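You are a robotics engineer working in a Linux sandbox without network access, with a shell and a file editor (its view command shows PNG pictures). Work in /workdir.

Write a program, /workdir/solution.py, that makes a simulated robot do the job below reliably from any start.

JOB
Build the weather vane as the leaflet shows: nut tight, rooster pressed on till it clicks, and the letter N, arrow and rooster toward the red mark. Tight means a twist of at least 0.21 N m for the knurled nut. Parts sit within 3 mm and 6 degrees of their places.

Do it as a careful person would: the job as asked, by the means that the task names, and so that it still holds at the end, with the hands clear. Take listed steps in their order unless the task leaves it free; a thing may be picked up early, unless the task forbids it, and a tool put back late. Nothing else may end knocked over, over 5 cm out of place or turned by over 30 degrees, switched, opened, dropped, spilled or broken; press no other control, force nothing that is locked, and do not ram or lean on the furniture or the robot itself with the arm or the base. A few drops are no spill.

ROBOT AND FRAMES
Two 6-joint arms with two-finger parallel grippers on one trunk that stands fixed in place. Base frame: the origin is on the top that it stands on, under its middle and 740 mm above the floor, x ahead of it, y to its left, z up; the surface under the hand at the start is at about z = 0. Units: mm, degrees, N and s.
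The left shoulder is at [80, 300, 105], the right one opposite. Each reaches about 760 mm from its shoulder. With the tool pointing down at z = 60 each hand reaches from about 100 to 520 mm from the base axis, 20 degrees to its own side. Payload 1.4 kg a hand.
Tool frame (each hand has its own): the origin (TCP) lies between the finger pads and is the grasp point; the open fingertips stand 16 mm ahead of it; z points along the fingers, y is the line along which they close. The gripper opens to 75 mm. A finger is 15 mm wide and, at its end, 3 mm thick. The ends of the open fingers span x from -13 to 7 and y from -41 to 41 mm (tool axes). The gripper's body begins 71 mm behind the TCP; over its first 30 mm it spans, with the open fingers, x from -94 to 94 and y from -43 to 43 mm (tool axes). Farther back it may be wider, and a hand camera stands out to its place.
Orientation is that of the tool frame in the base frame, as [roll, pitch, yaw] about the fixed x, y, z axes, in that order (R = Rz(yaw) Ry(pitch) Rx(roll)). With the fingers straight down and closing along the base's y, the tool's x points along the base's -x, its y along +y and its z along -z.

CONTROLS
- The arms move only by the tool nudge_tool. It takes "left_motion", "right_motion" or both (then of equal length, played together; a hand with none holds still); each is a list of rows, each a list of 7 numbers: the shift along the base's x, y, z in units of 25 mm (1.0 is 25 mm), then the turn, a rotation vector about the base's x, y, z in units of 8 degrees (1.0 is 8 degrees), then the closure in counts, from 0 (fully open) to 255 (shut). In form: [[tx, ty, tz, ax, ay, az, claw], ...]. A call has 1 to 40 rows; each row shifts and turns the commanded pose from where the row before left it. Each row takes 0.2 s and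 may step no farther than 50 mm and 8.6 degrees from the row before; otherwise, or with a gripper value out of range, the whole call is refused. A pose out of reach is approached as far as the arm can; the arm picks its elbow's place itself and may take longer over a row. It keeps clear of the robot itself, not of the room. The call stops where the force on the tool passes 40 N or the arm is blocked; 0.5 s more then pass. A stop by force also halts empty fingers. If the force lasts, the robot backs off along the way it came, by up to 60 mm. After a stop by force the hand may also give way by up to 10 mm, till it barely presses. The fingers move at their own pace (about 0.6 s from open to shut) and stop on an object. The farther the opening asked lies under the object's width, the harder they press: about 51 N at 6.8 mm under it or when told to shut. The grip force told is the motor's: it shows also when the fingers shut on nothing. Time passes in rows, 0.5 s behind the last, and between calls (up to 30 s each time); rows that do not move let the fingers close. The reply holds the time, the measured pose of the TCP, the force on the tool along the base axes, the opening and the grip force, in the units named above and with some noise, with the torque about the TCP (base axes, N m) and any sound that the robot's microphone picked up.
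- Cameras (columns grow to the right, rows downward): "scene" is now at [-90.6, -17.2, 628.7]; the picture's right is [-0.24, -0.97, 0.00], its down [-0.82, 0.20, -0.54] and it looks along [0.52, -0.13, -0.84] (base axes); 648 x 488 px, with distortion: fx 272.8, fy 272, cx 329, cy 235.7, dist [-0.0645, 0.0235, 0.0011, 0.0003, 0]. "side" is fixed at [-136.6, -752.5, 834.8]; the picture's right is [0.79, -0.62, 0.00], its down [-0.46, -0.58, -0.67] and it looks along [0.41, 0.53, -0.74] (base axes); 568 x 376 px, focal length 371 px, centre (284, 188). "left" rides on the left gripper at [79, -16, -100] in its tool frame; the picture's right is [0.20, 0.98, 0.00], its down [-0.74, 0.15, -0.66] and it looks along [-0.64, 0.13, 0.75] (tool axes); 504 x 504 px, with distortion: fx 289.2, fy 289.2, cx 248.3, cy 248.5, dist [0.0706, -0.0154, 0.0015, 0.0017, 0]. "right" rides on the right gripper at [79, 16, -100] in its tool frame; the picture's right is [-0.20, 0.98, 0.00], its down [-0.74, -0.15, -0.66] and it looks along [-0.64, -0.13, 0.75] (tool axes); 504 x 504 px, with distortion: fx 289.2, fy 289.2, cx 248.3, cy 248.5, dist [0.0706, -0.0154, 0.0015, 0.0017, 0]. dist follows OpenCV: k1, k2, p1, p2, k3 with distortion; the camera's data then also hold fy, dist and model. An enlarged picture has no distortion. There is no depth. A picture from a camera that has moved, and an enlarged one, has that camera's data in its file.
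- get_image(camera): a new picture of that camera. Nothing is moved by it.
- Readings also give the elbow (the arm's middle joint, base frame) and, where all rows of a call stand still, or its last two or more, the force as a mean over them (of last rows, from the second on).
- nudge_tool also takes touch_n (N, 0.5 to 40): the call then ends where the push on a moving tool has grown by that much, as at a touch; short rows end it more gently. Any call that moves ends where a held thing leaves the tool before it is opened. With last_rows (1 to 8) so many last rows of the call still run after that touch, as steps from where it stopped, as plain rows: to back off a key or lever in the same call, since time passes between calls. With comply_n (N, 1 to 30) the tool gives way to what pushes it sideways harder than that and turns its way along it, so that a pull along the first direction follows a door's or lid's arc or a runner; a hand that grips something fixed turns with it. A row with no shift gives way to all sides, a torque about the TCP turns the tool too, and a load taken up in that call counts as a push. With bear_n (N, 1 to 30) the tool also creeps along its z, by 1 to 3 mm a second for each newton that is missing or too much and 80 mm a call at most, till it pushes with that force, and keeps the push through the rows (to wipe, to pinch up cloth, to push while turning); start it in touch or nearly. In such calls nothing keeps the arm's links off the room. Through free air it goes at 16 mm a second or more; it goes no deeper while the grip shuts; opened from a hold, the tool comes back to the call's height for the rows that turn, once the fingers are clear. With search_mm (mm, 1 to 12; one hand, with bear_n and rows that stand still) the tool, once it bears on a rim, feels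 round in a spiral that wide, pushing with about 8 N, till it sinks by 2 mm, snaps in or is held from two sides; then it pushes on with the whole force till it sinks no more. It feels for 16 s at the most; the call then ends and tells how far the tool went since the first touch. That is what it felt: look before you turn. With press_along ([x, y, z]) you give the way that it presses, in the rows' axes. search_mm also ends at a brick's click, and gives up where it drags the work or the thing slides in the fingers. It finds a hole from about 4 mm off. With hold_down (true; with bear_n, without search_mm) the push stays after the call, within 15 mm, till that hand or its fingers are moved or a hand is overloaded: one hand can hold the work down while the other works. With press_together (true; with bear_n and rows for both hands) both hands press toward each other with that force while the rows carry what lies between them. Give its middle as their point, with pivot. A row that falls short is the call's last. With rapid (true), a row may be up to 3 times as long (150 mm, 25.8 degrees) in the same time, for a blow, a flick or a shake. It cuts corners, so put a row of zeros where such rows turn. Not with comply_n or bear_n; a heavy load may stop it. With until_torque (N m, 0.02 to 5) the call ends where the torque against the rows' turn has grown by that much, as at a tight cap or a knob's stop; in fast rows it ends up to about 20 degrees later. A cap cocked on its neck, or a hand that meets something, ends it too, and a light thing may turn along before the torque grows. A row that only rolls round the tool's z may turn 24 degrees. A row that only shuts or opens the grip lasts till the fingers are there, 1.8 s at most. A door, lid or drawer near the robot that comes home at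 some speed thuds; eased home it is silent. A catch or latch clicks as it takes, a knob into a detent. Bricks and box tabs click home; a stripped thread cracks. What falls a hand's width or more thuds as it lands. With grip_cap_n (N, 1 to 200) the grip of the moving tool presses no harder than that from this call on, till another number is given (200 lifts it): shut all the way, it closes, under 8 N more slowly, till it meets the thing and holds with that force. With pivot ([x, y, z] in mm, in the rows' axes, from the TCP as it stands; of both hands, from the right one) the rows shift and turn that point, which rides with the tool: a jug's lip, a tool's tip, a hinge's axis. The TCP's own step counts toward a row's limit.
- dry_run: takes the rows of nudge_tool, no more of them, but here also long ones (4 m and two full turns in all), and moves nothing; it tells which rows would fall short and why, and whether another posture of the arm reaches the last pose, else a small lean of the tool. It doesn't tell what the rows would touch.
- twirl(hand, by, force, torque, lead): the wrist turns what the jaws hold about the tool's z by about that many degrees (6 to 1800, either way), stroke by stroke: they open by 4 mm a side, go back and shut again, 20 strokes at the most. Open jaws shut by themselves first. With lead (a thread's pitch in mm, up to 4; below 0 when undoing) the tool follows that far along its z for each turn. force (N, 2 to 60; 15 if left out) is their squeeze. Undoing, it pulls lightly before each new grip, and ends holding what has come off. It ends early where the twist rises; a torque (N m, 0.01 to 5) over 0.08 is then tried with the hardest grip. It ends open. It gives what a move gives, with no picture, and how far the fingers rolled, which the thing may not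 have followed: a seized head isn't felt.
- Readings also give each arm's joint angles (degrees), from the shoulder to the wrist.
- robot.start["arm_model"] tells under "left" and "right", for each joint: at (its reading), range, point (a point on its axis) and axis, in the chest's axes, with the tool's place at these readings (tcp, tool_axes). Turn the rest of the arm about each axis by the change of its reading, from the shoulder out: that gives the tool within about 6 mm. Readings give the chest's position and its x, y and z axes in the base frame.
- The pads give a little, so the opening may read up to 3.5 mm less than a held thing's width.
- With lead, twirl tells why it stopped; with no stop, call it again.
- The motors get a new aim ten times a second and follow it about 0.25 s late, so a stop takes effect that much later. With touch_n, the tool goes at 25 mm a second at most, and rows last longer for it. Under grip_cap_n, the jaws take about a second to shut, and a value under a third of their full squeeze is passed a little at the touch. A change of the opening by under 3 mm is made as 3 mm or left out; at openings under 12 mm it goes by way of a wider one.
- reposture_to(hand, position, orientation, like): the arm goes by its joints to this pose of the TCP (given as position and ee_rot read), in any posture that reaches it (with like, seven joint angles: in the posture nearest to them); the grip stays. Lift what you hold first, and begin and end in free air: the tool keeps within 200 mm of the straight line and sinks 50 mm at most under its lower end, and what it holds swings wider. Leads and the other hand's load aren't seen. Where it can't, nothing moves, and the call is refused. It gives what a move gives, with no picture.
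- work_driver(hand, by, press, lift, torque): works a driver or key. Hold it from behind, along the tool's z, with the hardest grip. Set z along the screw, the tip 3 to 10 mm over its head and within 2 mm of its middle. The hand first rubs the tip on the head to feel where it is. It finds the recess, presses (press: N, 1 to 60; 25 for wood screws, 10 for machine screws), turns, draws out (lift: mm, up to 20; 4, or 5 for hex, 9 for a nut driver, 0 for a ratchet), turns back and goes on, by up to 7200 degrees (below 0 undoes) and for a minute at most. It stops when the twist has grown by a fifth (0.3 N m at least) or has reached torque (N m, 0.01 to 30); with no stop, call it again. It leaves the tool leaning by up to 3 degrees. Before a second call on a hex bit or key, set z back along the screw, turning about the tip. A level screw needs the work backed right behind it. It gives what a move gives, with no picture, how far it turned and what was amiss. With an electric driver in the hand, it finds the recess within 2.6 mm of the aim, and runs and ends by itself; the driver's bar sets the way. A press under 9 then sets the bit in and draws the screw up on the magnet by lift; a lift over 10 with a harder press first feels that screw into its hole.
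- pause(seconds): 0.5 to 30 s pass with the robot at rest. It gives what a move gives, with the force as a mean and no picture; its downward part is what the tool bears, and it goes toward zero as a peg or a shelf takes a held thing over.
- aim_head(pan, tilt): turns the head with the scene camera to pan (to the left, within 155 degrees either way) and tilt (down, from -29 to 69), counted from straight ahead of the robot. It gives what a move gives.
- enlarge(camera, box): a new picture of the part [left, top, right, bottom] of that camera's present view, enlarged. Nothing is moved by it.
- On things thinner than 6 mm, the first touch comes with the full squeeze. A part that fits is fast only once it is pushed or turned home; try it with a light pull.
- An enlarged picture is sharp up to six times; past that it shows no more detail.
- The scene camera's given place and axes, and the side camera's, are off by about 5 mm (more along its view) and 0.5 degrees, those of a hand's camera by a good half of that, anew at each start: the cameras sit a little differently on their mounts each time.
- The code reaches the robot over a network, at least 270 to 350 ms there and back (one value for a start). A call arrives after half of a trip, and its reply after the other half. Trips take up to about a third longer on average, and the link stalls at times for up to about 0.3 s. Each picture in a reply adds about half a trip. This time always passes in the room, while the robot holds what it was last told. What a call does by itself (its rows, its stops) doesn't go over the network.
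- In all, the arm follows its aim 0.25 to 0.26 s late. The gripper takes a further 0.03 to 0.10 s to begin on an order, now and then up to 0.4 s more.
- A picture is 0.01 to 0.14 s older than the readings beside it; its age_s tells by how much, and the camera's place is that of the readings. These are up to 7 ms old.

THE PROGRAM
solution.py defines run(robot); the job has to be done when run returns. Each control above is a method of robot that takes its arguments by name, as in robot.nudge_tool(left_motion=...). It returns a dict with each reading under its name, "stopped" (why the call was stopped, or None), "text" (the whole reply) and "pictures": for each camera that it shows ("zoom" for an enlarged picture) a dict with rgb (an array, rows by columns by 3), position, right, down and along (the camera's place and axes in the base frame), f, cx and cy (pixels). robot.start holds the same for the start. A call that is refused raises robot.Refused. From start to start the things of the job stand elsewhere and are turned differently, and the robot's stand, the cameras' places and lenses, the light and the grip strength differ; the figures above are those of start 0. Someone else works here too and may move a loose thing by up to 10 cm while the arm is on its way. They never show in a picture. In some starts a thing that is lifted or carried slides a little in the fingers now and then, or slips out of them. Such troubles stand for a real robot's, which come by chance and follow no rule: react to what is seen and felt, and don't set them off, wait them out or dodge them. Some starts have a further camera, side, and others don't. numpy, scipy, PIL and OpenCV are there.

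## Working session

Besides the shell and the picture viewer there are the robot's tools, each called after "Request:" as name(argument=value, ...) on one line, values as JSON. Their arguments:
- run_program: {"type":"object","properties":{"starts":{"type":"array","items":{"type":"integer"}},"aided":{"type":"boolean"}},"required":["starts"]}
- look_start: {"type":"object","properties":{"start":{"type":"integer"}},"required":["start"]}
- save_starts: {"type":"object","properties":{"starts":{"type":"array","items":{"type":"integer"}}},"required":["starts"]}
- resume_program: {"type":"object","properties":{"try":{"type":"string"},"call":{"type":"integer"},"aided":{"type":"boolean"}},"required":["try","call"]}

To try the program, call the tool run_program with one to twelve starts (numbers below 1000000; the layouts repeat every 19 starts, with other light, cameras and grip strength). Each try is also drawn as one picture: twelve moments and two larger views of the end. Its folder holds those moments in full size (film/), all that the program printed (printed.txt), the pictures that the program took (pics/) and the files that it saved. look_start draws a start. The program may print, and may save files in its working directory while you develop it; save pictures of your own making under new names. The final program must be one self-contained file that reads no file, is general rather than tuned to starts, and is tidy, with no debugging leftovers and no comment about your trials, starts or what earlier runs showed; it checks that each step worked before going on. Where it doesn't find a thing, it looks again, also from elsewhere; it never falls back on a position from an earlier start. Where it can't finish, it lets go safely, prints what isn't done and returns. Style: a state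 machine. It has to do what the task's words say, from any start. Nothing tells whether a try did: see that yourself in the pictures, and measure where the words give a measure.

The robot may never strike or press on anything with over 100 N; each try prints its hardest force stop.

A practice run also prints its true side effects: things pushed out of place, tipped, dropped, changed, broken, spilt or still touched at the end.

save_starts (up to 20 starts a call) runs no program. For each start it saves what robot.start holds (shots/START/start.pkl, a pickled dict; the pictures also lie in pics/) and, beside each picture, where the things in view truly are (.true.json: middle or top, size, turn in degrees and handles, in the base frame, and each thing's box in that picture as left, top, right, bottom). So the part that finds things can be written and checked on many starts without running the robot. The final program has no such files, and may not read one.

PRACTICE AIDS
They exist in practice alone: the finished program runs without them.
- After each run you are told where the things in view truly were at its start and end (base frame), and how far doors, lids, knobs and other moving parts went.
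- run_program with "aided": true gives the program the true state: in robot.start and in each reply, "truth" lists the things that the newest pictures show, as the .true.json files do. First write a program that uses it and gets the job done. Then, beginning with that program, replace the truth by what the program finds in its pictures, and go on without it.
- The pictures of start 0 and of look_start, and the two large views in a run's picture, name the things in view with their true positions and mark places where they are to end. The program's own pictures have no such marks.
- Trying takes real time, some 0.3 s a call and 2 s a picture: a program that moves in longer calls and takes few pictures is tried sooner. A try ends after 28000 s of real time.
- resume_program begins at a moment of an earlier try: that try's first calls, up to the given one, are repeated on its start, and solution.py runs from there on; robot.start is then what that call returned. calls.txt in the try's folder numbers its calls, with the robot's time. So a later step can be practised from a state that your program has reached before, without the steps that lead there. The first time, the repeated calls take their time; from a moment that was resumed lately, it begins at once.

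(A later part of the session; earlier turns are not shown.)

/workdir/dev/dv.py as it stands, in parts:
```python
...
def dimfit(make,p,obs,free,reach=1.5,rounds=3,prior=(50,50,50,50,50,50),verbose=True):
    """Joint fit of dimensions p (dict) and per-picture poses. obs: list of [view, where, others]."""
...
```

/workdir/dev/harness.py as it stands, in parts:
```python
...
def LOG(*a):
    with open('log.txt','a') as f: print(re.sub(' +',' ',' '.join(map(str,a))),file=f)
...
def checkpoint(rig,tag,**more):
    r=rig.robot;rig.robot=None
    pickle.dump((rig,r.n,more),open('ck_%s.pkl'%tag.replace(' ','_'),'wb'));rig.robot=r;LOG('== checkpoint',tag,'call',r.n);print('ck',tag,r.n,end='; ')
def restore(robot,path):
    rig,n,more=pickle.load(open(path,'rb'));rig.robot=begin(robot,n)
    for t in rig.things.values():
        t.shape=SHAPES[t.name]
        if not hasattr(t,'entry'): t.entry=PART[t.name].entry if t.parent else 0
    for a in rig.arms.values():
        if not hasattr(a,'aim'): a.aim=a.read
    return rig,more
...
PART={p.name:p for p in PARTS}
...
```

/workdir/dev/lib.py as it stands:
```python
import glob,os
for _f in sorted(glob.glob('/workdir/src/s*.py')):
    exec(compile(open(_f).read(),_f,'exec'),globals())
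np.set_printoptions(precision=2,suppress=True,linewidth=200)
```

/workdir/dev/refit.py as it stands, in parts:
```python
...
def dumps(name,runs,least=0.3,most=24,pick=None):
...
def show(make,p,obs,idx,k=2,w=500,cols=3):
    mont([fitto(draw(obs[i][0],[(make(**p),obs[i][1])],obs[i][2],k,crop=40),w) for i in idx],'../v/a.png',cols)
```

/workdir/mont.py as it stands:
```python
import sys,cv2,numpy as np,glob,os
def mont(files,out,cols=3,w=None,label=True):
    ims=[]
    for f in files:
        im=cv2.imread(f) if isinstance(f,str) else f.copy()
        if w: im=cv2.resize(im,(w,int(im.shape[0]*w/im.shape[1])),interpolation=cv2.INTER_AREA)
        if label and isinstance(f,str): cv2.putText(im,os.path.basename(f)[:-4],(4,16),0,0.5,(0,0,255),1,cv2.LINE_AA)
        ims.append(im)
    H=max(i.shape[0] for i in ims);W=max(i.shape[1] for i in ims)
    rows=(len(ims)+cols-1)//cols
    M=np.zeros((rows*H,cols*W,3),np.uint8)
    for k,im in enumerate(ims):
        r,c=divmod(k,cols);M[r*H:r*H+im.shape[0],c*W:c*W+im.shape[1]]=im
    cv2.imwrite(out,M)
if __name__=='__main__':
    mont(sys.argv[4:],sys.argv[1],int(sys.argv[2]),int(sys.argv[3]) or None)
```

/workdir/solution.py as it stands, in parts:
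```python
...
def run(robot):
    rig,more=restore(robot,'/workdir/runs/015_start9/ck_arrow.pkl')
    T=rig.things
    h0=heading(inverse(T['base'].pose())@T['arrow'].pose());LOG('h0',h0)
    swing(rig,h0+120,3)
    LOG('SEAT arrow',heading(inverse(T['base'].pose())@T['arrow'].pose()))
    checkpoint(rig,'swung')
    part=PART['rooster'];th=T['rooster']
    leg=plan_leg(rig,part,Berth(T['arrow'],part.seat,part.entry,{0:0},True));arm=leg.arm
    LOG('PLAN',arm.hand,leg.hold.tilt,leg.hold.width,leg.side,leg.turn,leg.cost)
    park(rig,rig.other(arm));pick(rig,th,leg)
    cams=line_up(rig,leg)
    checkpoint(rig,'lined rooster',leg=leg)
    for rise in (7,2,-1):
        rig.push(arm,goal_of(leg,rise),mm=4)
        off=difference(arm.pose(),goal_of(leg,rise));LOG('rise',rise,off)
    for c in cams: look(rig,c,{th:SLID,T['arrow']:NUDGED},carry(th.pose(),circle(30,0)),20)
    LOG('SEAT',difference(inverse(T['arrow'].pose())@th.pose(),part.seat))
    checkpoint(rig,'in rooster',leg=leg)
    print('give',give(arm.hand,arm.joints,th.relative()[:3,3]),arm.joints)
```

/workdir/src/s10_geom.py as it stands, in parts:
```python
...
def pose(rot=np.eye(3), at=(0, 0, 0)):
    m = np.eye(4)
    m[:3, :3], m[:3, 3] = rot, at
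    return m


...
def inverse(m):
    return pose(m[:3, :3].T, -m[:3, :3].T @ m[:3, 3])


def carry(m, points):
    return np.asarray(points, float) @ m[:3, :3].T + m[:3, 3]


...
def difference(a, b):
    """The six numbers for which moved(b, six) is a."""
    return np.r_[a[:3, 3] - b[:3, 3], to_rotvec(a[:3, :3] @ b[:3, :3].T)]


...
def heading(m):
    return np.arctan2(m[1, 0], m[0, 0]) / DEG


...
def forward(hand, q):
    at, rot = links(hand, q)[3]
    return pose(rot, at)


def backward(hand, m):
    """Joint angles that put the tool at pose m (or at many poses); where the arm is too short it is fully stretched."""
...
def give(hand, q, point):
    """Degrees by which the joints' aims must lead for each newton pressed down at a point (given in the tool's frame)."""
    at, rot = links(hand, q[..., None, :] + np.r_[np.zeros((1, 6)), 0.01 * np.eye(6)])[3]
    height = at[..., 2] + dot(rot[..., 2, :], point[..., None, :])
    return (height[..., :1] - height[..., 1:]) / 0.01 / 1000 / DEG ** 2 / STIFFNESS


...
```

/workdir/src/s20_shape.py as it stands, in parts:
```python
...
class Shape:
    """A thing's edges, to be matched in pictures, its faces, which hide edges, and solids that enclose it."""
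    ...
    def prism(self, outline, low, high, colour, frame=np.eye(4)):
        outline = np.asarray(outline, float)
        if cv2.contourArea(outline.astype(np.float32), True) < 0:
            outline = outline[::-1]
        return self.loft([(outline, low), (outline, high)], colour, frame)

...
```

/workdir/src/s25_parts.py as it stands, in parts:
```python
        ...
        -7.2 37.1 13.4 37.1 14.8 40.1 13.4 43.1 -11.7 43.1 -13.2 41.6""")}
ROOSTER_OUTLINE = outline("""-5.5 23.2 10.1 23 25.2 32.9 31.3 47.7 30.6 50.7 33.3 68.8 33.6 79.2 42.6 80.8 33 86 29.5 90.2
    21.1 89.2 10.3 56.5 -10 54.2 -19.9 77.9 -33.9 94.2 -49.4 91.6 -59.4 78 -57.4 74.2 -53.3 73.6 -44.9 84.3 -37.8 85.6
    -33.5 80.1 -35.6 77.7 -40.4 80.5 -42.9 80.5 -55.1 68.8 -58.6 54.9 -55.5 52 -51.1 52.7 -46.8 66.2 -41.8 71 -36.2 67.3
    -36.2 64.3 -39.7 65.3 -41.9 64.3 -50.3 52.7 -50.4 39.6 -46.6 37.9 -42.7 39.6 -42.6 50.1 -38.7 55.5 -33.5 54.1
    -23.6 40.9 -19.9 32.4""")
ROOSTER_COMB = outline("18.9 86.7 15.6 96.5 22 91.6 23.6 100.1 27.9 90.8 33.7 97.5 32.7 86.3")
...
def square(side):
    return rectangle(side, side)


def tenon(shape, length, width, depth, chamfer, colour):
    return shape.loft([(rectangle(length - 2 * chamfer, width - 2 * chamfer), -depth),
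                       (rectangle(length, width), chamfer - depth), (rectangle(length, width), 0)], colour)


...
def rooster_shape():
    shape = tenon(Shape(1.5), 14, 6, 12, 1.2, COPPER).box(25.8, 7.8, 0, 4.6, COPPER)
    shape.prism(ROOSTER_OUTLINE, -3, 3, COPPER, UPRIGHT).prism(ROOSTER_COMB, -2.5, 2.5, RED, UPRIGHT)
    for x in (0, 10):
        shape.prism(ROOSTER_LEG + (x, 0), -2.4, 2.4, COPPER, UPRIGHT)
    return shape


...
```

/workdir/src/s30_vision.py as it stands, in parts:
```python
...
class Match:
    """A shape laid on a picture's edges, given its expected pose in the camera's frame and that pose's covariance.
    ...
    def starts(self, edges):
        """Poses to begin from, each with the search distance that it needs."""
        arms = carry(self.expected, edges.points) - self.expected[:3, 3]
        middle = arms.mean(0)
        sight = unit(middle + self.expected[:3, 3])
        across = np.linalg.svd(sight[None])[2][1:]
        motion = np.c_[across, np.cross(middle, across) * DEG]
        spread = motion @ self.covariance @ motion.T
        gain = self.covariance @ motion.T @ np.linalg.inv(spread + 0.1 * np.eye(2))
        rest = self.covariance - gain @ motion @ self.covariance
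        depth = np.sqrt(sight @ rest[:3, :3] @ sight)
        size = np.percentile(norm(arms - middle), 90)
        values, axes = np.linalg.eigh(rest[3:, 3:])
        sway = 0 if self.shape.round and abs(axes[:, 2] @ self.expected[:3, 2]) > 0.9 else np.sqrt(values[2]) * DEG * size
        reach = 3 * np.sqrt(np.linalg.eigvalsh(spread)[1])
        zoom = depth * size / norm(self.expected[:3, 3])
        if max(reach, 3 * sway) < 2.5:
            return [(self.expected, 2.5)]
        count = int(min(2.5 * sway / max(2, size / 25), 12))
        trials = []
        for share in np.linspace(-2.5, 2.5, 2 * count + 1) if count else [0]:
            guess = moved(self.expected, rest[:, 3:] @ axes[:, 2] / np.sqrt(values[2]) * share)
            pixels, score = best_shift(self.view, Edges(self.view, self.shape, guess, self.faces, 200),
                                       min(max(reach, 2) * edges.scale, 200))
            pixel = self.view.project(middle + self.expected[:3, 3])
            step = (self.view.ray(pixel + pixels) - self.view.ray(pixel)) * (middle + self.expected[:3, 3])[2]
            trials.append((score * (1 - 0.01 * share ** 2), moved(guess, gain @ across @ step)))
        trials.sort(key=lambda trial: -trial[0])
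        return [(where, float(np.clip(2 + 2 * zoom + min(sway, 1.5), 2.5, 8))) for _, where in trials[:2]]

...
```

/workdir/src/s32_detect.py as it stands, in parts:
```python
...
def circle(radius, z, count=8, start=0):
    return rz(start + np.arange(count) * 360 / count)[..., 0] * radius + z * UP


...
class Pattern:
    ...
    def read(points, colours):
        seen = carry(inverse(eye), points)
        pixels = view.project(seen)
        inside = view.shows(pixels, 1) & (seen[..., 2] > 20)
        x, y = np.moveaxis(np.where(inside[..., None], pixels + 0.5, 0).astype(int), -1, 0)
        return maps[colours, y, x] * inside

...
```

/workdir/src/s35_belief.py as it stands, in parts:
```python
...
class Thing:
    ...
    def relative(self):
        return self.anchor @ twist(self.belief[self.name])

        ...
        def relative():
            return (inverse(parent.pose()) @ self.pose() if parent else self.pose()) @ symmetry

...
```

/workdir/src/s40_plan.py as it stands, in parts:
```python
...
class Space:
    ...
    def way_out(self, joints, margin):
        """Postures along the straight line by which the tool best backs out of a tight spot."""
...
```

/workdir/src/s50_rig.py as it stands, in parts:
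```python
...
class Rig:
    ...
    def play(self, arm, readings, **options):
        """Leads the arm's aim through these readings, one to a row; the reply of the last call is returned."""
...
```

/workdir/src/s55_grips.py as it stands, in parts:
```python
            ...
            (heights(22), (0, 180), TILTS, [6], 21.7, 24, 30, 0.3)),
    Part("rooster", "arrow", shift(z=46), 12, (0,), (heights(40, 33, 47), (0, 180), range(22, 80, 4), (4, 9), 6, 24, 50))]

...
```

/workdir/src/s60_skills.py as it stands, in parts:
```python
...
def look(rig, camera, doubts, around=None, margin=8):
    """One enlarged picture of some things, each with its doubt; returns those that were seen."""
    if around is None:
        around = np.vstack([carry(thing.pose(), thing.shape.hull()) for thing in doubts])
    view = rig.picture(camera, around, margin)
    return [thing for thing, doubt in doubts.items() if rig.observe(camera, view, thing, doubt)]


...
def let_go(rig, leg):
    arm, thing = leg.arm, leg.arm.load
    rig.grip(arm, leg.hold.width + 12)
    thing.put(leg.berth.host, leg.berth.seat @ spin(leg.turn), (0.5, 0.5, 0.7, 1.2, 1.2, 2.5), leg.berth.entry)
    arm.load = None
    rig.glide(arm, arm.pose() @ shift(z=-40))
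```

View /workdir/v/a.png

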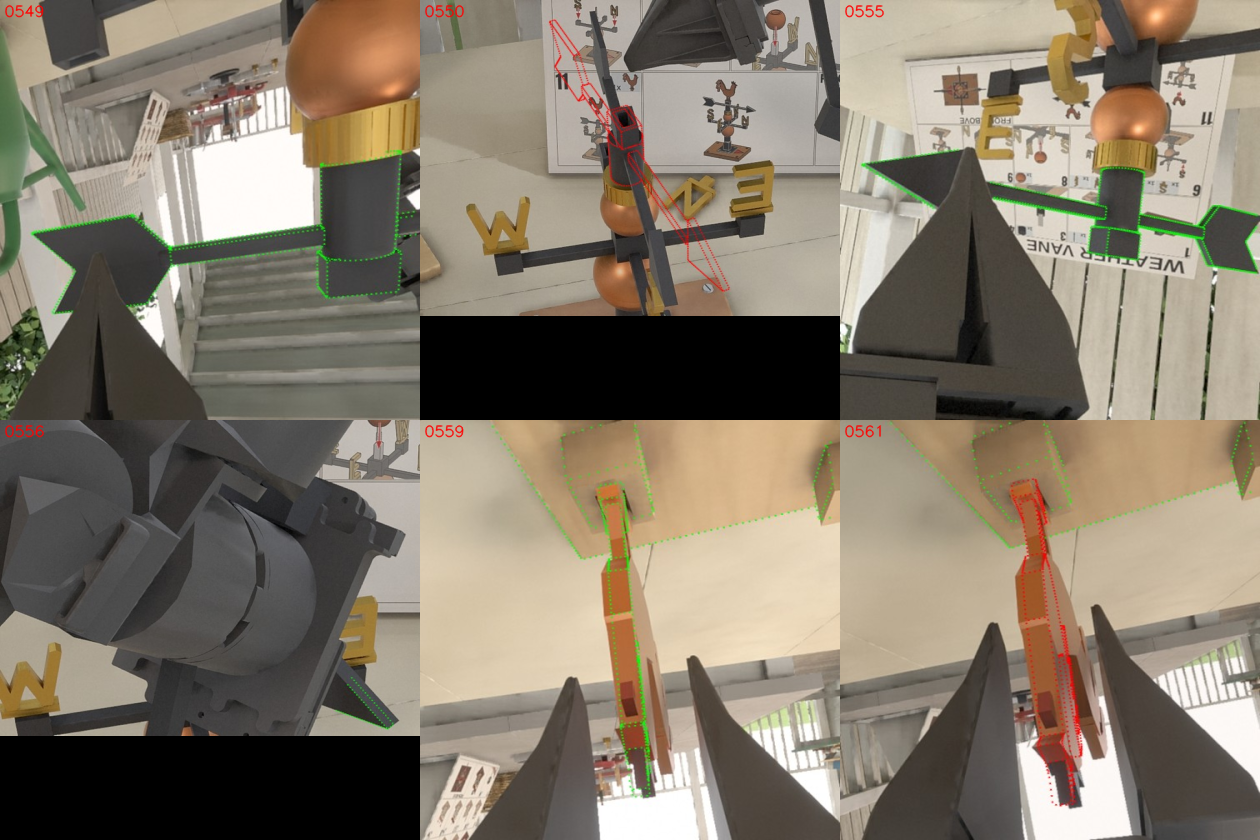

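```bash
cd /workdir && python3 -c "
import cv2
a=cv2.imread('runs/016_start9/m/0559.png');b=cv2.imread('runs/016_start9/m/0561.png');print(a.shape)
h=a.shape[0]
import numpy as np
o=np.hstack([cv2.rotate(x[:,int(h*.25):int(h*.75)],cv2.ROTATE_180) for x in (a,b)]);o=(255*(o/255.)**.8).astype('uint8');cv2.imwrite('v/a.png',cv2.resize(o,None,fx=1000/h,fy=1000/h,interpolation=cv2.INTER_CUBIC))"; grep -l . runs/*/m/*rooster.pkl | head -20; cat dev/refit.py; sed -n 1,63p dev/dv.py | grep -n "^def"
```

```text
(504, 504, 3)
runs/010_start9/m/0031_rooster.pkl
runs/010_start9/m/0033_rooster.pkl
runs/012_start9/m/0201_rooster.pkl
runs/012_start9/m/0203_rooster.pkl
runs/016_start9/m/0559_rooster.pkl
runs/016_start9/m/0561_rooster.pkl
from harness import *
from dv import dimfit,draw,fitto,mont
def dumps(name,runs,least=0.3,most=24,pick=None):
    fs=[f for r in runs for f in sorted(glob.glob(f'../runs/{r}*/m/*_{name}.pkl'))]
    if pick: fs=[f for f in fs if int(os.path.basename(f)[:4]) in pick]
    obs=[]
    for f in fs[::max(1,len(fs)//most)]:
        d=load_match(f)
        if d['found']<least: continue
        F=Shape();F.faces=d['faces'].astype(float);obs.append([d['view'],d['pose'],[(F,np.eye(4))],(3,3,3,1,1,1)])
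    return obs
def show(make,p,obs,idx,k=2,w=500,cols=3):
    mont([fitto(draw(obs[i][0],[(make(**p),obs[i][1])],obs[i][2],k,crop=40),w) for i in idx],'../v/a.png',cols)
6:def draw(view,things,others=[],scale=1,gamma=0.7,crop=None,col=(0,255,0),most=3000):
18:def fitto(im,w,h=None):
20:def readpose(st,h):
22:def info(*s): return np.diag(1/np.array(s,float)**2)
23:def finger0(gap,s):
29:def dimfit(make,p,obs,free,reach=1.5,rounds=3,prior=(50,50,50,50,50,50),verbose=True):
58:def _slopes(self,blur):
```

View /workdir/v/a.png

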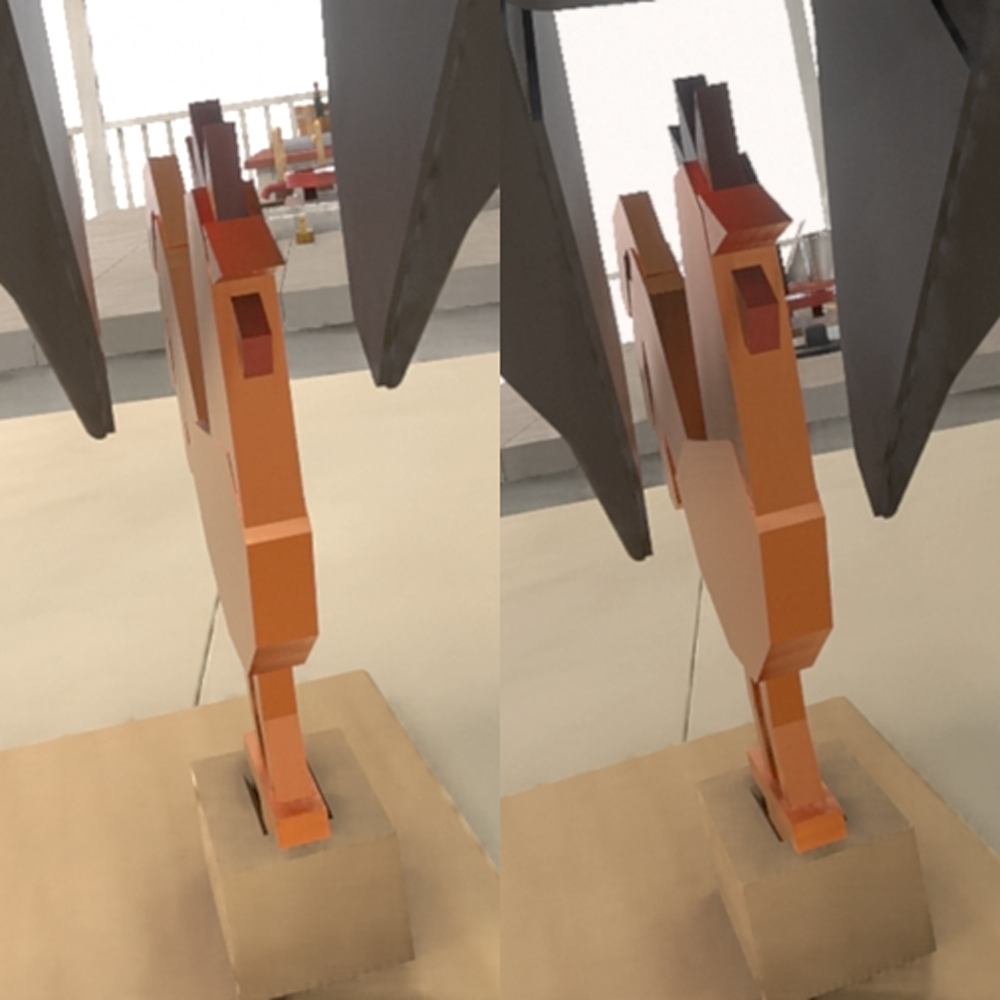

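```bash
cd /workdir/dev && sed -n 29,57p dv.py && cat > f6.py <<'EOF'
from refit import *
O=ROOSTER_OUTLINE
body=np.vstack([O[:13],[(-23.6,40.9),(-19.9,32.4)]]);tail=O[12:-1]
def make(tb,tt,tl,tc,fl,fw,fh):
    s=tenon(Shape(1.5),14,6,12,1.2,COPPER).box(fl,fw,0,fh,COPPER)
    s.prism(body,-tb/2,tb/2,COPPER,UPRIGHT).prism(tail,-tt/2,tt/2,COPPER,UPRIGHT).prism(ROOSTER_COMB,-tc/2,tc/2,RED,UPRIGHT)
    for x in (0,10): s.prism(ROOSTER_LEG+(x,0),-tl/2,tl/2,COPPER,UPRIGHT)
    return s
p=dict(tb=8,tt=8,tl=6,tc=4,fl=25.8,fw=7.8,fh=4.6)
obs=dumps('rooster',['010','012','016'],0.1)
for o in obs: o[1]=Match(o[0],make(**p),o[1],np.diag(np.square([2,2,2,2,2,2.])),o[2][0][0].faces).pose
p=dimfit(make,p,obs,list(p),rounds=4) or p
show(make,p,obs,range(len(obs)),3,420)
EOF
python3 f6.py
```

```text
def dimfit(make,p,obs,free,reach=1.5,rounds=3,prior=(50,50,50,50,50,50),verbose=True):
    """Joint fit of dimensions p (dict) and per-picture poses. obs: list of [view, where, others]."""
    p=dict(p)
    for it in range(rounds):
        sh=make(**p);A=np.eye(len(free))*0.05;b=np.zeros(len(free))
        alt=[]
        for k in free:
            q=dict(p);q[k]+=0.01;alt.append(make(**q))
        sup=[]
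        for o in obs:
            view,where,others=o[:3];pr=o[3] if len(o)>3 else prior
            x,_,es=fit(lambda x:[(view,[(sh,moved(where,x))],others)],np.zeros(6),np.zeros(6),info(*pr),(reach,))
            o[1]=where=moved(where,x);sup.append(es[0].found)
            if es[0].found<0.4: continue
            e=edges_of(view,[(sh,where)],others,1500)[0];e.search(max(3,reach*e.scale))
            miss,w,J=e.pull(where,max(1.2,0.35*e.scale));eye=inverse(where)[:3,3]
            from scipy.spatial import cKDTree
            P0=sh.outline_from(eye)[0];cols=[]
            for s2 in alt:
                P1=s2.outline_from(eye)[0];dd,ii=cKDTree(P1).query(e.points);dP=(P1[ii]-e.points)*(dd<0.05)[:,None]/0.01
                cols.append(dot(J[:,:3],dP@where[:3,:3].T))
            K=np.array(cols).T;w=w/np.hypot(0.4,0.12*e.scale)**2*25/w.sum()
            H=J.T@(J*w[:,None])+info(*pr);X=J.T@(K*w[:,None]);S=np.linalg.solve(H,X)
            A+=K.T@(K*w[:,None])-X.T@S;b+=K.T@(w*miss)-S.T@(J.T@(w*miss))
        dx=np.linalg.solve(A,b)*1.3
        for k,v in zip(free,dx): p[k]+=float(np.clip(v,-1.5,1.5))
    if verbose: print({k:(round(p[k],2),round(float(s),2)) for k,s in zip(free,np.sqrt(np.diag(np.linalg.inv(A))))},'support',np.round(np.percentile(sup,[0,25,50,100]),2))
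    return p
_slopes0=View.slopes;_recent=[]
{'tb': (7.91, 0.08), 'tt': (10.61, 0.39), 'tl': (6.93, 0.18), 'tc': (4.23, 0.14), 'fl': (25.67, 0.23), 'fw': (7.29, 0.18), 'fh': (4.77, 0.08)} support [0.43 0.59 0.66 0.83]
```

View /workdir/v/a.png

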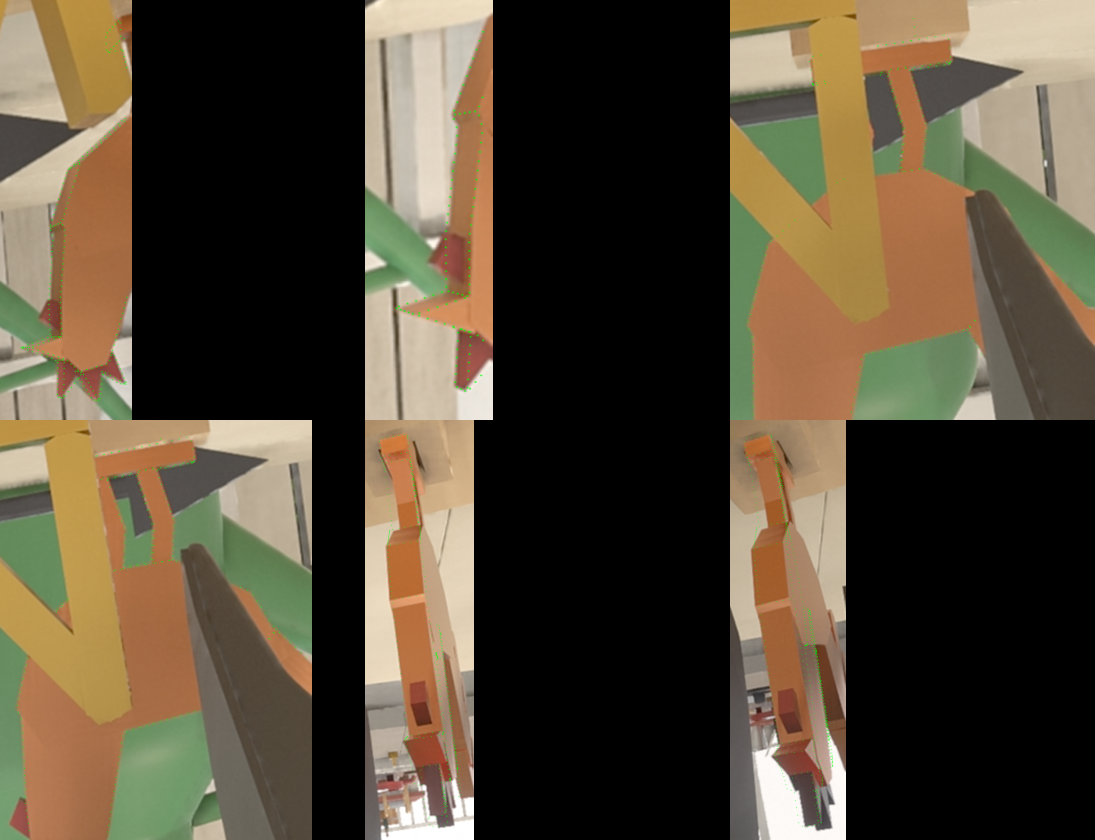

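```bash
cd /workdir && python3 - <<'EOF'
p='src/s25_parts.py';s=open(p).read()
s=s.replace("30.6 50.7 33.3 68.8 33.6 79.2","30.6 50.7 33.4 79.2")
s=s.replace("shape.prism(ROOSTER_OUTLINE, -3, 3, COPPER, UPRIGHT).prism(ROOSTER_COMB, -2.5, 2.5, RED, UPRIGHT)","shape.prism(ROOSTER_OUTLINE, -3.95, 3.95, COPPER, UPRIGHT).prism(ROOSTER_COMB, -2, 2, RED, UPRIGHT)")
s=s.replace("-2.4, 2.4, COPPER","-3, 3, COPPER").replace(".box(25.8, 7.8, 0, 4.6, COPPER)",".box(25.7, 7.6, 0, 4.8, COPPER)")
open(p,'w').write(s)
p='src/s55_grips.py';s=open(p).read()
s=s.replace("(4, 9), 6, 24, 50))]","(4, 9), 8, 24, 50))]")
open(p,'w').write(s)
p='src/s30_vision.py';s=open(p).read()
s=s.replace("""        return [(where, float(np.clip(2 + 2 * zoom + min(sway, 1.5), 2.5, 8))) for _, where in trials[:2]]""","""        reach = float(np.clip(2 + 2 * zoom + min(sway, 1.5), 2.5, 8))
        return [(where, reach) for _, where in trials[:2] + [(0, self.expected)]]""")
open(p,'w').write(s)
s=open('solution.py').read()
i=s.index("    rig,more=");j=s.index("    part=PART")
s=s[:i]+"    rig,more=restore(robot,'/workdir/runs/016_start9/ck_swung.pkl');T=rig.things\n"+s[j:]
open('solution.py','w').write(s)
EOF
cat solution.py | head -8
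```

```text
import sys;sys.path.insert(0,'/workdir/dev')
from harness import *
def run(robot):
    rig,more=restore(robot,'/workdir/runs/016_start9/ck_swung.pkl');T=rig.things
    part=PART['rooster'];th=T['rooster']
    leg=plan_leg(rig,part,Berth(T['arrow'],part.seat,part.entry,{0:0},True));arm=leg.arm
    LOG('PLAN',arm.hand,leg.hold.tilt,leg.hold.width,leg.side,leg.turn,leg.cost)
    park(rig,rig.other(arm));pick(rig,th,leg)
```

Request:
resume_program(try="016_start9", call=556)

```text
start 9: the program ran to its end; ended at 1106 s after 42 calls; force stops 0; side effects: vane rooster is still touched; picture: runs/017_start9/film.png
truly, at the start (base frame, mm): vane mast middle [366.0, 63.0, 115.0], turned -77.0 degrees; spacer sleeve middle [275.0, -77.0, 13.0], turned -78.0 degrees; large copper ball middle [307.0, -560.0, 25.0], turned -151.0 degrees; compass cross middle [288.0, -260.0, 12.0], turned 33.0 degrees; north letter middle [253.0, 149.0, 41.0], turned -77.0 degrees; east letter middle [281.0, 32.0, 41.0], turned -77.0 degrees; south letter middle [239.0, 207.0, 41.0], turned -77.0 degrees; west letter middle [267.0, 90.0, 41.0], turned -77.0 degrees; small copper ball middle [461.0, -396.0, 16.0], turned -63.0 degrees; vane arrow middle [491.0, 136.0, 23.0], turned 109.0 degrees; knurled nut middle [261.0, -434.0, 7.0], turned -79.0 degrees; copper rooster middle [334.0, 198.0, 70.0], turned -77.0 degrees; letter holder middle [304.0, 130.0, 22.0], turned -77.0 degrees; weather vane leaflet middle [670.0, -293.0, 133.0], turned -104.0 degrees; arrow stand middle [543.0, 85.0, 16.0], turned -71.0 degrees; porch watering can middle [740.0, 300.0, 151.0], turned -85.0 degrees
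truly, at the end (base frame, mm): spacer sleeve middle [390.0, -100.0, 74.0], turned -84.0 degrees; large copper ball middle [390.0, -99.0, 111.0], turned -89.0 degrees; compass cross middle [390.0, -100.0, 148.0], turned -1.0 degrees; north letter middle [567.0, -192.0, 3.0], turned 39.0 degrees; east letter middle [388.0, -185.0, 170.0], turned 89.0 degrees; south letter middle [305.0, -98.0, 170.0], turned -1.0 degrees; west letter middle [393.0, -15.0, 169.0], turned -92.0 degrees; small copper ball middle [391.0, -100.0, 176.0], turned -16.0 degrees; vane arrow middle [384.0, -103.0, 229.0], turned -150.0 degrees; knurled nut middle [390.0, -99.0, 199.0], turned -14.0 degrees; copper rooster middle [398.0, -95.0, 297.0], turned -150.0 degrees; letter holder middle [302.0, 129.0, 22.0], turned -77.0 degrees; arrow stand middle [543.0, 85.0, 16.0], turned -71.0 degrees; weather vane leaflet middle [670.0, -293.0, 133.0], turned -104.0 degrees
ck lined rooster 593; ck in rooster 598; give [ 0.    0.04  0.04  0.87  0.03 -0.01] [32.69  1.12 71.73 59.5  -2.16 -0.72]
```

```bash
cd /workdir && cut -c1-200 runs/017_start9/log.txt | tail -n +9; python3 mont.py v/a.png 4 320 $(ls runs/017_start9/ov/*.jpg | tail -n 8)
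```

```text
#562 t1055.9 r n4 d[ -3.6 14.3 -15.2 0.2 0.2 0.3] c146 -> p[332.3, 200.2, 79.6] F[-2.4, -2.7, 0.0] M[0.02, 0.01, 0.01] gap32.1/0 
#563 t1056.9 r n1 d[-1.1 0.2 1.4 0. -0.3 -0.3] c146 -> p[330.8, 200.2, 78.1] F[3.5, 2.8, 0.4] M[0.01, 0.03, -0.01] gap32.1/0 
#564 t1058.0 r n1 d[ 0.4 0.2 2.9 -0.2 0.2 0. ] c146 -> p[332.0, 200.7, 83.7] F[-0.9, -2.5, -0.8] M[-0.01, -0.03, -0.02] gap32.1/0 
#565 t1059.0 r n1 d[-0.8 -0.3 -2.7 -0.3 0.2 0. ] c146 -> p[331.5, 201.3, 82.5] F[-0.2, -0.5, -0.8] M[-0.02, -0.03, -0.02] gap32.1/0 
#566 t1060.1 r n1 d[-0.3 -0.9 -1.5 -0. -0.1 -0. ] c146 -> p[331.2, 200.5, 80.1] F[-1.3, -2.8, -0.6] M[0.01, 0.0, -0.02] gap32.1/0 
#567 t1061.3 r n1 d[0. 0. 0. 0. 0. 0.] c255 -> p[331.6, 200.7, 79.8] F[0.91, 0.81, 0.63] M[0.0, -0.01, 0.02] gap7.3/55 
#568 t1063.4 r n6 d[ 0.3 -0.5 30. 0. -0. -0. ] c255 -> p[331.5, 197.8, 107.3] F[-0.4, -1.7, -1.5] M[0.01, -0.02, 0.01] gap7.3/55 
#569 t1072.0 r n38 d[ 58.3 -293.7 223. 22.4 17.3 -68.5] c255 -> p[386.8, -95.2, 331.9] F[0.9, 0.4, 0.0] M[0.01, -0.03, -0.01] gap7.3/55 
#570 t1076.3 l n17 d[ 120.3 -397.3 70. -11.4 -19.9 -113.5] c0 -> p[348.0, 45.0, 308.1] F[-3.1, 1.5, -3.0] M[0.02, 0.0, 0.04] gap75.1/0 
 @571 arrow found 0.81 n470 off[-1.9 -1.7 -1.2 0.8 0. 0. ] sd[1.6 1.5 1.8 0.5 0.4 0.4] cpu0.1
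 @571 rooster found 0.75 n314 off[-0.7 1.3 0.8 -0.7 -2.2 0.1] sd[2.9 2.9 2.5 1.9 1.9 4.1] cpu0.1
 @572 arrow found 0.62 n404 off[-1.8 1. -0.4 0.1 -0.3 -0.6] sd[1.3 0.8 1. 0.3 0.4 0.4] cpu0.1
 @572 rooster found 0.67 n244 off[ 0.5 0.2 -1.7 -0.4 0.9 1.7] sd[1.3 2.5 2.6 3.9 1.7 1.7] cpu0.1
#573 t1079.3 r n3 d[ 3.3 -0.6 -12. -0.2 -0.5 0.7] c255 -> p[391.6, -95.8, 317.6] F[1.1, 2.0, 1.5] M[-0.02, 0.06, -0.05] gap7.3/55 
#574 t1080.3 r n1 d[-1.3 0.2 2.7 -0.1 -0.2 0.4] c255 -> p[390.9, -94.7, 320.8] F[0.1, -1.3, -2.7] M[0.01, -0.02, -0.02] gap7.3/55 
#575 t1081.4 r n1 d[-0.6 -0.9 -0.5 -0.1 0.2 0.1] c255 -> p[390.4, -95.8, 320.0] F[1.3, 0.6, 0.9] M[-0.02, 0.01, -0.01] gap7.3/55 
 @576 arrow found 0.78 n471 off[-0. -0. -0.2 0.3 0.1 0. ] sd[0.2 0.6 1.3 0.3 0.3 0.2] cpu0.0
 @576 rooster found 0.68 n368 off[ 0.4 -0.3 1.9 -1.6 -0.9 -0.1] sd[2.5 2.6 1.4 1.6 1.6 4. ] cpu0.1
 @577 arrow found 0.69 n416 off[ 0.6 0.9 -0.5 -0.1 -0. -0.2] sd[0.5 0.6 0.8 0.3 0.2 0.3] cpu0.0
 @577 rooster found 0.62 n246 off[ 0.2 0.8 -0.6 -1.3 0.1 0.5] sd[0.7 2.5 2.6 3.9 1.6 1.6] cpu0.1
#578 t1084.0 r n1 d[-0.9 0.3 -0.1 0. 0.1 0.2] c255 -> p[389.3, -96.4, 319.7] F[2.6, 0.4, 1.6] M[-0.02, 0.03, -0.04] gap7.3/55 
#579 t1085.1 r n1 d[ 0.4 1.2 0.8 -0.1 0.1 -0.1] c255 -> p[389.9, -95.9, 320.7] F[-2.7, -1.7, -4.5] M[-0.01, -0.04, -0.01] gap7.3/55 
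#580 t1086.2 r n1 d[-0.2 0.7 -0.2 -0.2 0.1 -0.1] c255 -> p[390.2, -94.9, 321.6] F[-1.3, 0.0, -2.4] M[0.0, -0.02, -0.02] gap7.3/55 
#581 t1087.3 r n1 d[-0.5 -0.3 -1.1 -0.2 -0.1 -0.1] c255 -> p[389.5, -94.7, 321.0] F[0.7, 0.2, -0.4] M[0.01, -0.06, 0.03] gap7.3/55 
 @582 arrow found 0.82 n472 off[ 0.1 -0.1 0. 0.2 0. 0. ] sd[0.2 0.6 1.2 0.3 0.3 0.2] cpu0.0
 @582 rooster found 0.70 n364 off[ 0.2 0.2 2.2 -1.7 -0.9 -0.1] sd[2.5 2.5 1.4 1.6 1.6 4. ] cpu0.1
 @583 arrow found 0.76 n418 off[ 0.5 0.2 -0.4 0. 0. -0.2] sd[0.4 0.6 0.8 0.2 0.2 0.2] cpu0.0
 @583 rooster found 0.68 n231 off[-0.3 0.4 -1.5 -1.9 -2.1 3.7] sd[0.9 2.5 2.6 3.9 1.8 1.7] cpu0.1
#584 t1090.2 r n3 d[ 0.9 2.2 -1.8 -1.9 0.6 3.1] c255 -> p[390.1, -93.0, 319.2] F[-2.2, 0.0, -3.9] M[0.04, -0.03, -0.07] gap7.3/56 
#585 t1091.2 r n1 d[ 0.7 0.9 -0. -0.3 -0. 0.1] c255 -> p[390.7, -91.6, 319.5] F[2.1, 0.8, 1.6] M[-0.04, 0.01, -0.04] gap7.3/56 
#586 t1092.4 r n1 d[ 0.1 -0.5 -0.3 -0. 0.1 0.1] c255 -> p[390.1, -92.2, 317.2] F[2.0, 1.6, 1.7] M[-0.06, 0.04, -0.06] gap7.3/55 
#587 t1093.4 r n1 d[ 0.7 0.1 2. 0.2 -0.2 -0.1] c255 -> p[390.7, -92.7, 319.6] F[3.0, 0.9, 2.1] M[-0.03, 0.0, 0.02] gap7.3/55 
 @588 arrow found 0.82 n472 off[ 0. -0.1 -0.1 0.2 0.1 0. ] sd[0.2 0.6 1.1 0.3 0.3 0.2] cpu0.0
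 @588 rooster found 0.77 n346 off[ 0.9 -1. -0.5 -3.5 1.6 -1.5] sd[2.7 2.6 1.4 1.7 1.6 4. ] cpu0.1
 @589 arrow found 0.86 n260 off[-1.5 0.3 -0.5 0.1 -0.3 -0.1] sd[0.4 0.7 0.8 0.2 0.2 0.2] cpu0.0
 @589 rooster found 0.71 n243 off[ 0.9 0.2 0.4 -0.7 1.9 1.8] sd[0.9 2.5 2.6 3.9 1.8 1.7] cpu0.1
#590 t1096.3 r n3 d[-0.4 -3.2 0.7 1.8 -0.2 -3.7] c255 -> p[390.2, -95.0, 319.6] F[1.3, 1.2, 1.6] M[-0.01, 0.02, 0.04] gap7.3/55 
#591 t1097.3 r n1 d[ 0.1 -0.7 0.6 0. 0.3 -0.3] c255 -> p[390.7, -95.9, 321.7] F[-0.9, 0.3, -2.5] M[-0.03, 0.01, -0.03] gap7.3/55 
#592 t1098.4 r n1 d[-0.4 0.2 -1.5 -0.1 -0. 0.1] c255 -> p[390.2, -96.0, 319.4] F[2.4, 1.5, 2.6] M[-0.02, -0.04, -0.02] gap7.3/55 
#593 t1099.5 r n1 d[ 0.1 0.3 0.8 0. -0.2 0.1] c255 -> p[389.7, -95.4, 319.6] F[1.2, 0.3, 2.4] M[0.01, 0.03, -0.02] gap7.3/56 
== checkpoint lined rooster call 593
#594 t1101.3 r n5 d[ -0. 0.2 -10. 0. 0. -0. ] c255 -> p[390.2, -95.0, 309.9] F[1.9, 1.2, 1.2] M[-0.01, 0.01, -0.05] gap7.3/55 
rise 7 [-0.08 0.54 -0.33 -0.11 -0.07 -0.08]
#595 t1102.8 r n3 d[-0. 0.1 -5. 0. 0. -0. ] c255 -> p[390.3, -95.1, 305.3] F[0.5, 1.0, 0.6] M[0.02, 0.02, -0.01] gap7.3/55 
rise 2 [ 0.03 0.36 0.05 -0.11 -0.08 -0.08]
#596 t1104.2 r n3 d[-0. 0.1 -3. 0. 0. -0. ] c255 -> p[390.4, -94.9, 303.7] F[-0.8, 0.9, 4.0] M[-0.06, 0.17, 0.0] gap7.3/55 
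rise -1 [ 0.19 0.53 1.34 0.14 -0.51 -0.07]
 @597 rooster found 0.74 n216 off[-0. 0.5 0.4 -1.1 1.2 -0.5] sd[2.8 2.6 1.4 1.6 1.6 4. ] cpu0.1
 @597 arrow found 0.88 n306 off[ 0.7 -0.2 -0.2 2.2 1.6 0.1] sd[3.9 1.1 4.1 1.2 3.9 1.1] cpu0.1
 @598 rooster found 0.85 n200 off[-0.4 0.2 -1.3 -0.2 0.3 -0.8] sd[0.7 2.5 2.6 3.9 1.6 1.6] cpu0.1
 @598 arrow found 0.85 n381 off[ 0. 0.5 0.1 -0. -1. -2.5] sd[4.2 1. 4.1 1.2 4. 1.2] cpu0.1
SEAT [ 0.07 0.38 1.21 0.41 0.04 -0.14]
== checkpoint in rooster call 598
```

View /workdir/v/a.png

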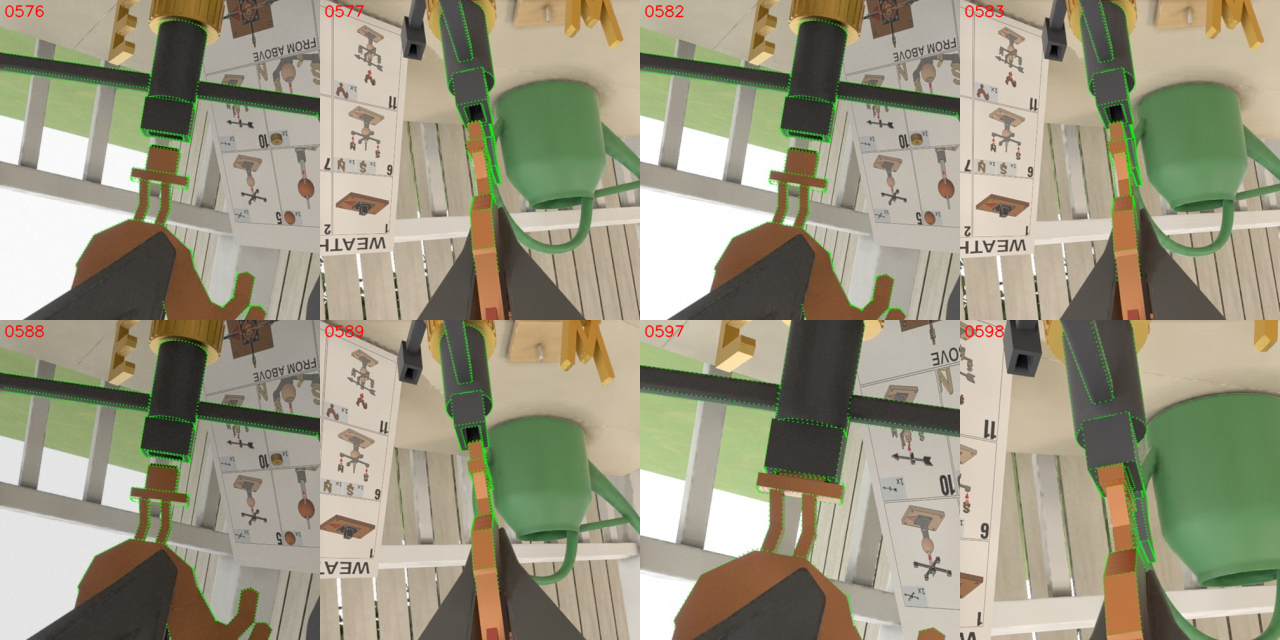

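```bash
cd /workdir
cat > solution.py <<'EOF'
import sys;sys.path.insert(0,'/workdir/dev')
from harness import *
def run(robot):
    rig,more=restore(robot,'/workdir/runs/017_start9/ck_in_rooster.pkl');T=rig.things
    leg=more['leg'];arm=leg.arm;th=T['rooster']
    q0=backward(arm.hand,arm.aim);g=give(arm.hand,q0,th.relative()[:3,3]);r0=arm.read
    F=0
    for Fn in range(3,37,3):
        r=rig.play(arm,[forward(arm.hand,q0+g*f) for f in (F+1,F+2,Fn,Fn,Fn)]);F=Fn
        LOG('F',F,difference(arm.read,r0),backward(arm.hand,arm.aim)-arm.joints)
        if 'click' in r['text']: break
    for c in (rig.cameras['left'],): look(rig,c,{th:SLID,T['arrow']:NUDGED},carry(th.pose(),circle(30,0)),20)
    rig.play(arm,[forward(arm.hand,q0+g*f) for f in np.linspace(F,0,8)])
    LOG('F',0,difference(arm.read,r0))
    let_go(rig,leg)
    for c in (rig.cameras['left'],rig.cameras['right']): look(rig,c,{th:SLID,T['arrow']:NUDGED},carry(th.pose(),circle(30,0)),20)
    LOG('SEAT',difference(inverse(T['arrow'].pose())@th.pose(),PART['rooster'].seat))
    checkpoint(rig,'clicked')
EOF
```

```text
(no output)
```

Request:
resume_program(try="017_start9", call=598)

```text
start 9: the program crashed; ended at 1126 s after 11 calls; force stops 0; side effects: vane rooster is still touched; picture: runs/018_start9/film.png
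truly, at the start (base frame, mm): vane mast middle [366.0, 63.0, 115.0], turned -77.0 degrees; spacer sleeve middle [275.0, -77.0, 13.0], turned -78.0 degrees; large copper ball middle [307.0, -560.0, 25.0], turned -151.0 degrees; compass cross middle [288.0, -260.0, 12.0], turned 33.0 degrees; north letter middle [253.0, 149.0, 41.0], turned -77.0 degrees; east letter middle [281.0, 32.0, 41.0], turned -77.0 degrees; south letter middle [239.0, 207.0, 41.0], turned -77.0 degrees; west letter middle [267.0, 90.0, 41.0], turned -77.0 degrees; small copper ball middle [461.0, -396.0, 16.0], turned -63.0 degrees; vane arrow middle [491.0, 136.0, 23.0], turned 109.0 degrees; knurled nut middle [261.0, -434.0, 7.0], turned -79.0 degrees; copper rooster middle [334.0, 198.0, 70.0], turned -77.0 degrees; letter holder middle [304.0, 130.0, 22.0], turned -77.0 degrees; weather vane leaflet middle [670.0, -293.0, 133.0], turned -104.0 degrees; arrow stand middle [543.0, 85.0, 16.0], turned -71.0 degrees; porch watering can middle [740.0, 300.0, 151.0], turned -85.0 degrees
truly, at the end (base frame, mm): vane mast middle [390.0, -100.0, 128.0], turned -90.0 degrees; spacer sleeve middle [391.0, -100.0, 74.0], turned -83.0 degrees; large copper ball middle [390.0, -99.0, 111.0], turned -88.0 degrees; compass cross middle [390.0, -100.0, 148.0], turned 0.0 degrees; north letter middle [567.0, -192.0, 3.0], turned 39.0 degrees; east letter middle [390.0, -185.0, 169.0], turned 90.0 degrees; south letter middle [306.0, -99.0, 169.0], turned 0.0 degrees; west letter middle [391.0, -15.0, 169.0], turned -91.0 degrees; small copper ball middle [391.0, -100.0, 176.0], turned -14.0 degrees; vane arrow middle [384.0, -104.0, 229.0], turned -150.0 degrees; knurled nut middle [390.0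, -100.0, 199.0], turned -13.0 degrees; copper rooster middle [396.0, -97.0, 297.0], turned -150.0 degrees; letter holder middle [302.0, 129.0, 22.0], turned -77.0 degrees; arrow stand middle [543.0, 85.0, 16.0], turned -71.0 degrees; weather vane leaflet middle [670.0, -293.0, 133.0], turned -104.0 degrees
Traceback (most recent call last):
  File "solution.py", line 9, in run
    r=rig.play(arm,[forward(arm.hand,q0+g*f) for f in (F+1,F+2,Fn,Fn,Fn)]);F=Fn
  File "/workdir/src/s50_rig.py", line 51, in play
    raise Trouble(f"the {arm.hand} arm was stopped: {reply['stopped']}")
lib.Trouble: the right arm was stopped: stopped in row 5 (right hand): the arm was blocked; the commanded pose is now the measured one
```

```bash
cd /workdir && cut -c1-220 runs/018_start9/log.txt
```

```text
#599 t1107.4 r n5 d[-7.4 -4.5 -8. -1.5 2.4 0. ] c255 -> p[389.5, -96.2, 303.1] F[-0.46, -0.16, 1.65] M[0.02, 0.03, 0.01] gap7.3/55 
F 3 [-1.25 -1.7 -1.17 0.17 0.07 -0.13] [-0.03 0.69 -0.49 3.03 0.26 0.16]
#600 t1109.2 r n5 d[-7.7 -4.6 -7.5 -1.5 2.4 0. ] c255 -> p[388.1, -95.8, 302.4] F[1.61, 1.11, 6.35] M[0.03, -0.01, 0.01] gap7.3/54 
F 6 [-2.65 -1.3 -1.87 0.02 0.45 0.05] [-0.15 0.69 -0.15 5.11 0.23 0.16]
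#601 t1111.1 r n5 d[-7.9 -4.8 -7. -1.5 2.4 0. ] c255 -> p[386.5, -96.2, 300.6] F[0.1, 0.27, 5.12] M[0.14, -0.17, 0.02] gap7.3/55 heard: snap
F 9 [-4.25 -1.7 -3.67 -0.28 1.2 0.09] [-0.16 0.53 0.33 6.82 0.17 0.23]
#602 t1113.0 r n5 d[-8.2 -5. -6.5 -1.5 2.4 0. ] c255 -> p[385.9, -97.1, 299.6] F[1.51, 1.11, 9.03] M[0.15, -0.2, 0.0] gap7.3/55 
F 12 [-4.85 -2.6 -4.67 -0.48 1.66 0.06] [-0.04 0.47 0.72 8.82 0.11 0.21]
#603 t1114.8 r n5 d[-8.4 -5.1 -5.9 -1.5 2.4 0. ] c255 -> p[384.4, -96.5, 299.1] F[1.37, 1.25, 10.19] M[0.19, -0.29, 0.04] gap7.3/55 
F 15 [-6.35 -2. -5.17 -0.53 1.75 0.16] [-0.27 0.76 0.61 11.36 0.26 0.28]
#604 t1116.7 r n5 d[-8.6 -5.2 -5.4 -1.5 2.4 0. ] c255 -> p[383.7, -97.7, 298.5] F[2.64, 1.81, 13.51] M[0.18, -0.35, 0.05] gap7.3/55 
F 18 [-7.05 -3.2 -5.77 -0.41 1.94 0.08] [-0.06 1.13 0.39 13.93 0.1 0.32]
#605 t1118.5 r n5 d[-8.8 -5.3 -4.8 -1.5 2.4 0. ] c255 -> p[381.9, -98.1, 296.8] F[3.42, 1.86, 14.49] M[0.26, -0.41, 0.03] gap7.3/55 
F 21 [-8.85 -3.6 -7.47 -0.87 2.71 0.27] [-0.11 0.88 1.03 15.46 0.04 0.22]
#606 t1120.4 r n5 d[-8.9 -5.4 -4.3 -1.5 2.4 0. ] c255 -> p[379.1, -100.1, 295.2] F[3.6, 2.3, 17.3] M[0.28, -0.28, 0.01] gap7.3/54 
F 24 [-11.65 -5.6 -9.07 -1.23 3.31 0.17] [-0.1 1.21 0.97 17.31 0.15 0.27]
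#607 t1122.2 r n5 d[-9.1 -5.5 -3.7 -1.5 2.4 0. ] c255 -> p[377.8, -99.7, 294.3] F[5.1, 2.75, 19.35] M[0.38, -0.38, -0.01] gap7.3/55 
F 27 [-12.95 -5.2 -9.97 -1.54 3.95 0.34] [-0.21 0.89 1.75 18.98 0.11 0.27]
#608 t1124.1 r n5 d[-9.2 -5.6 -3.1 -1.5 2.4 0. ] c255 -> p[377.5, -101.1, 292.8] F[6.17, 3.13, 19.33] M[0.4, -0.36, 0.07] gap7.3/55 
F 30 [-13.25 -6.6 -11.47 -1.85 4.34 0.06] [-0.11 0.89 1.92 21.13 0.34 0.34]
#609 t1125.7 r n5 d[-9.2 -5.6 -2.5 -1.5 2.4 0. ] c255 -> p[388.3, -96.4, 301.8] F[7.19, 5.28, 20.47] M[-0.03, 0.0, 0.0] gap7.6/55 stops so far: 1 | stopped in row 5 (right hand): the arm was blocked; the commanded pose i
```

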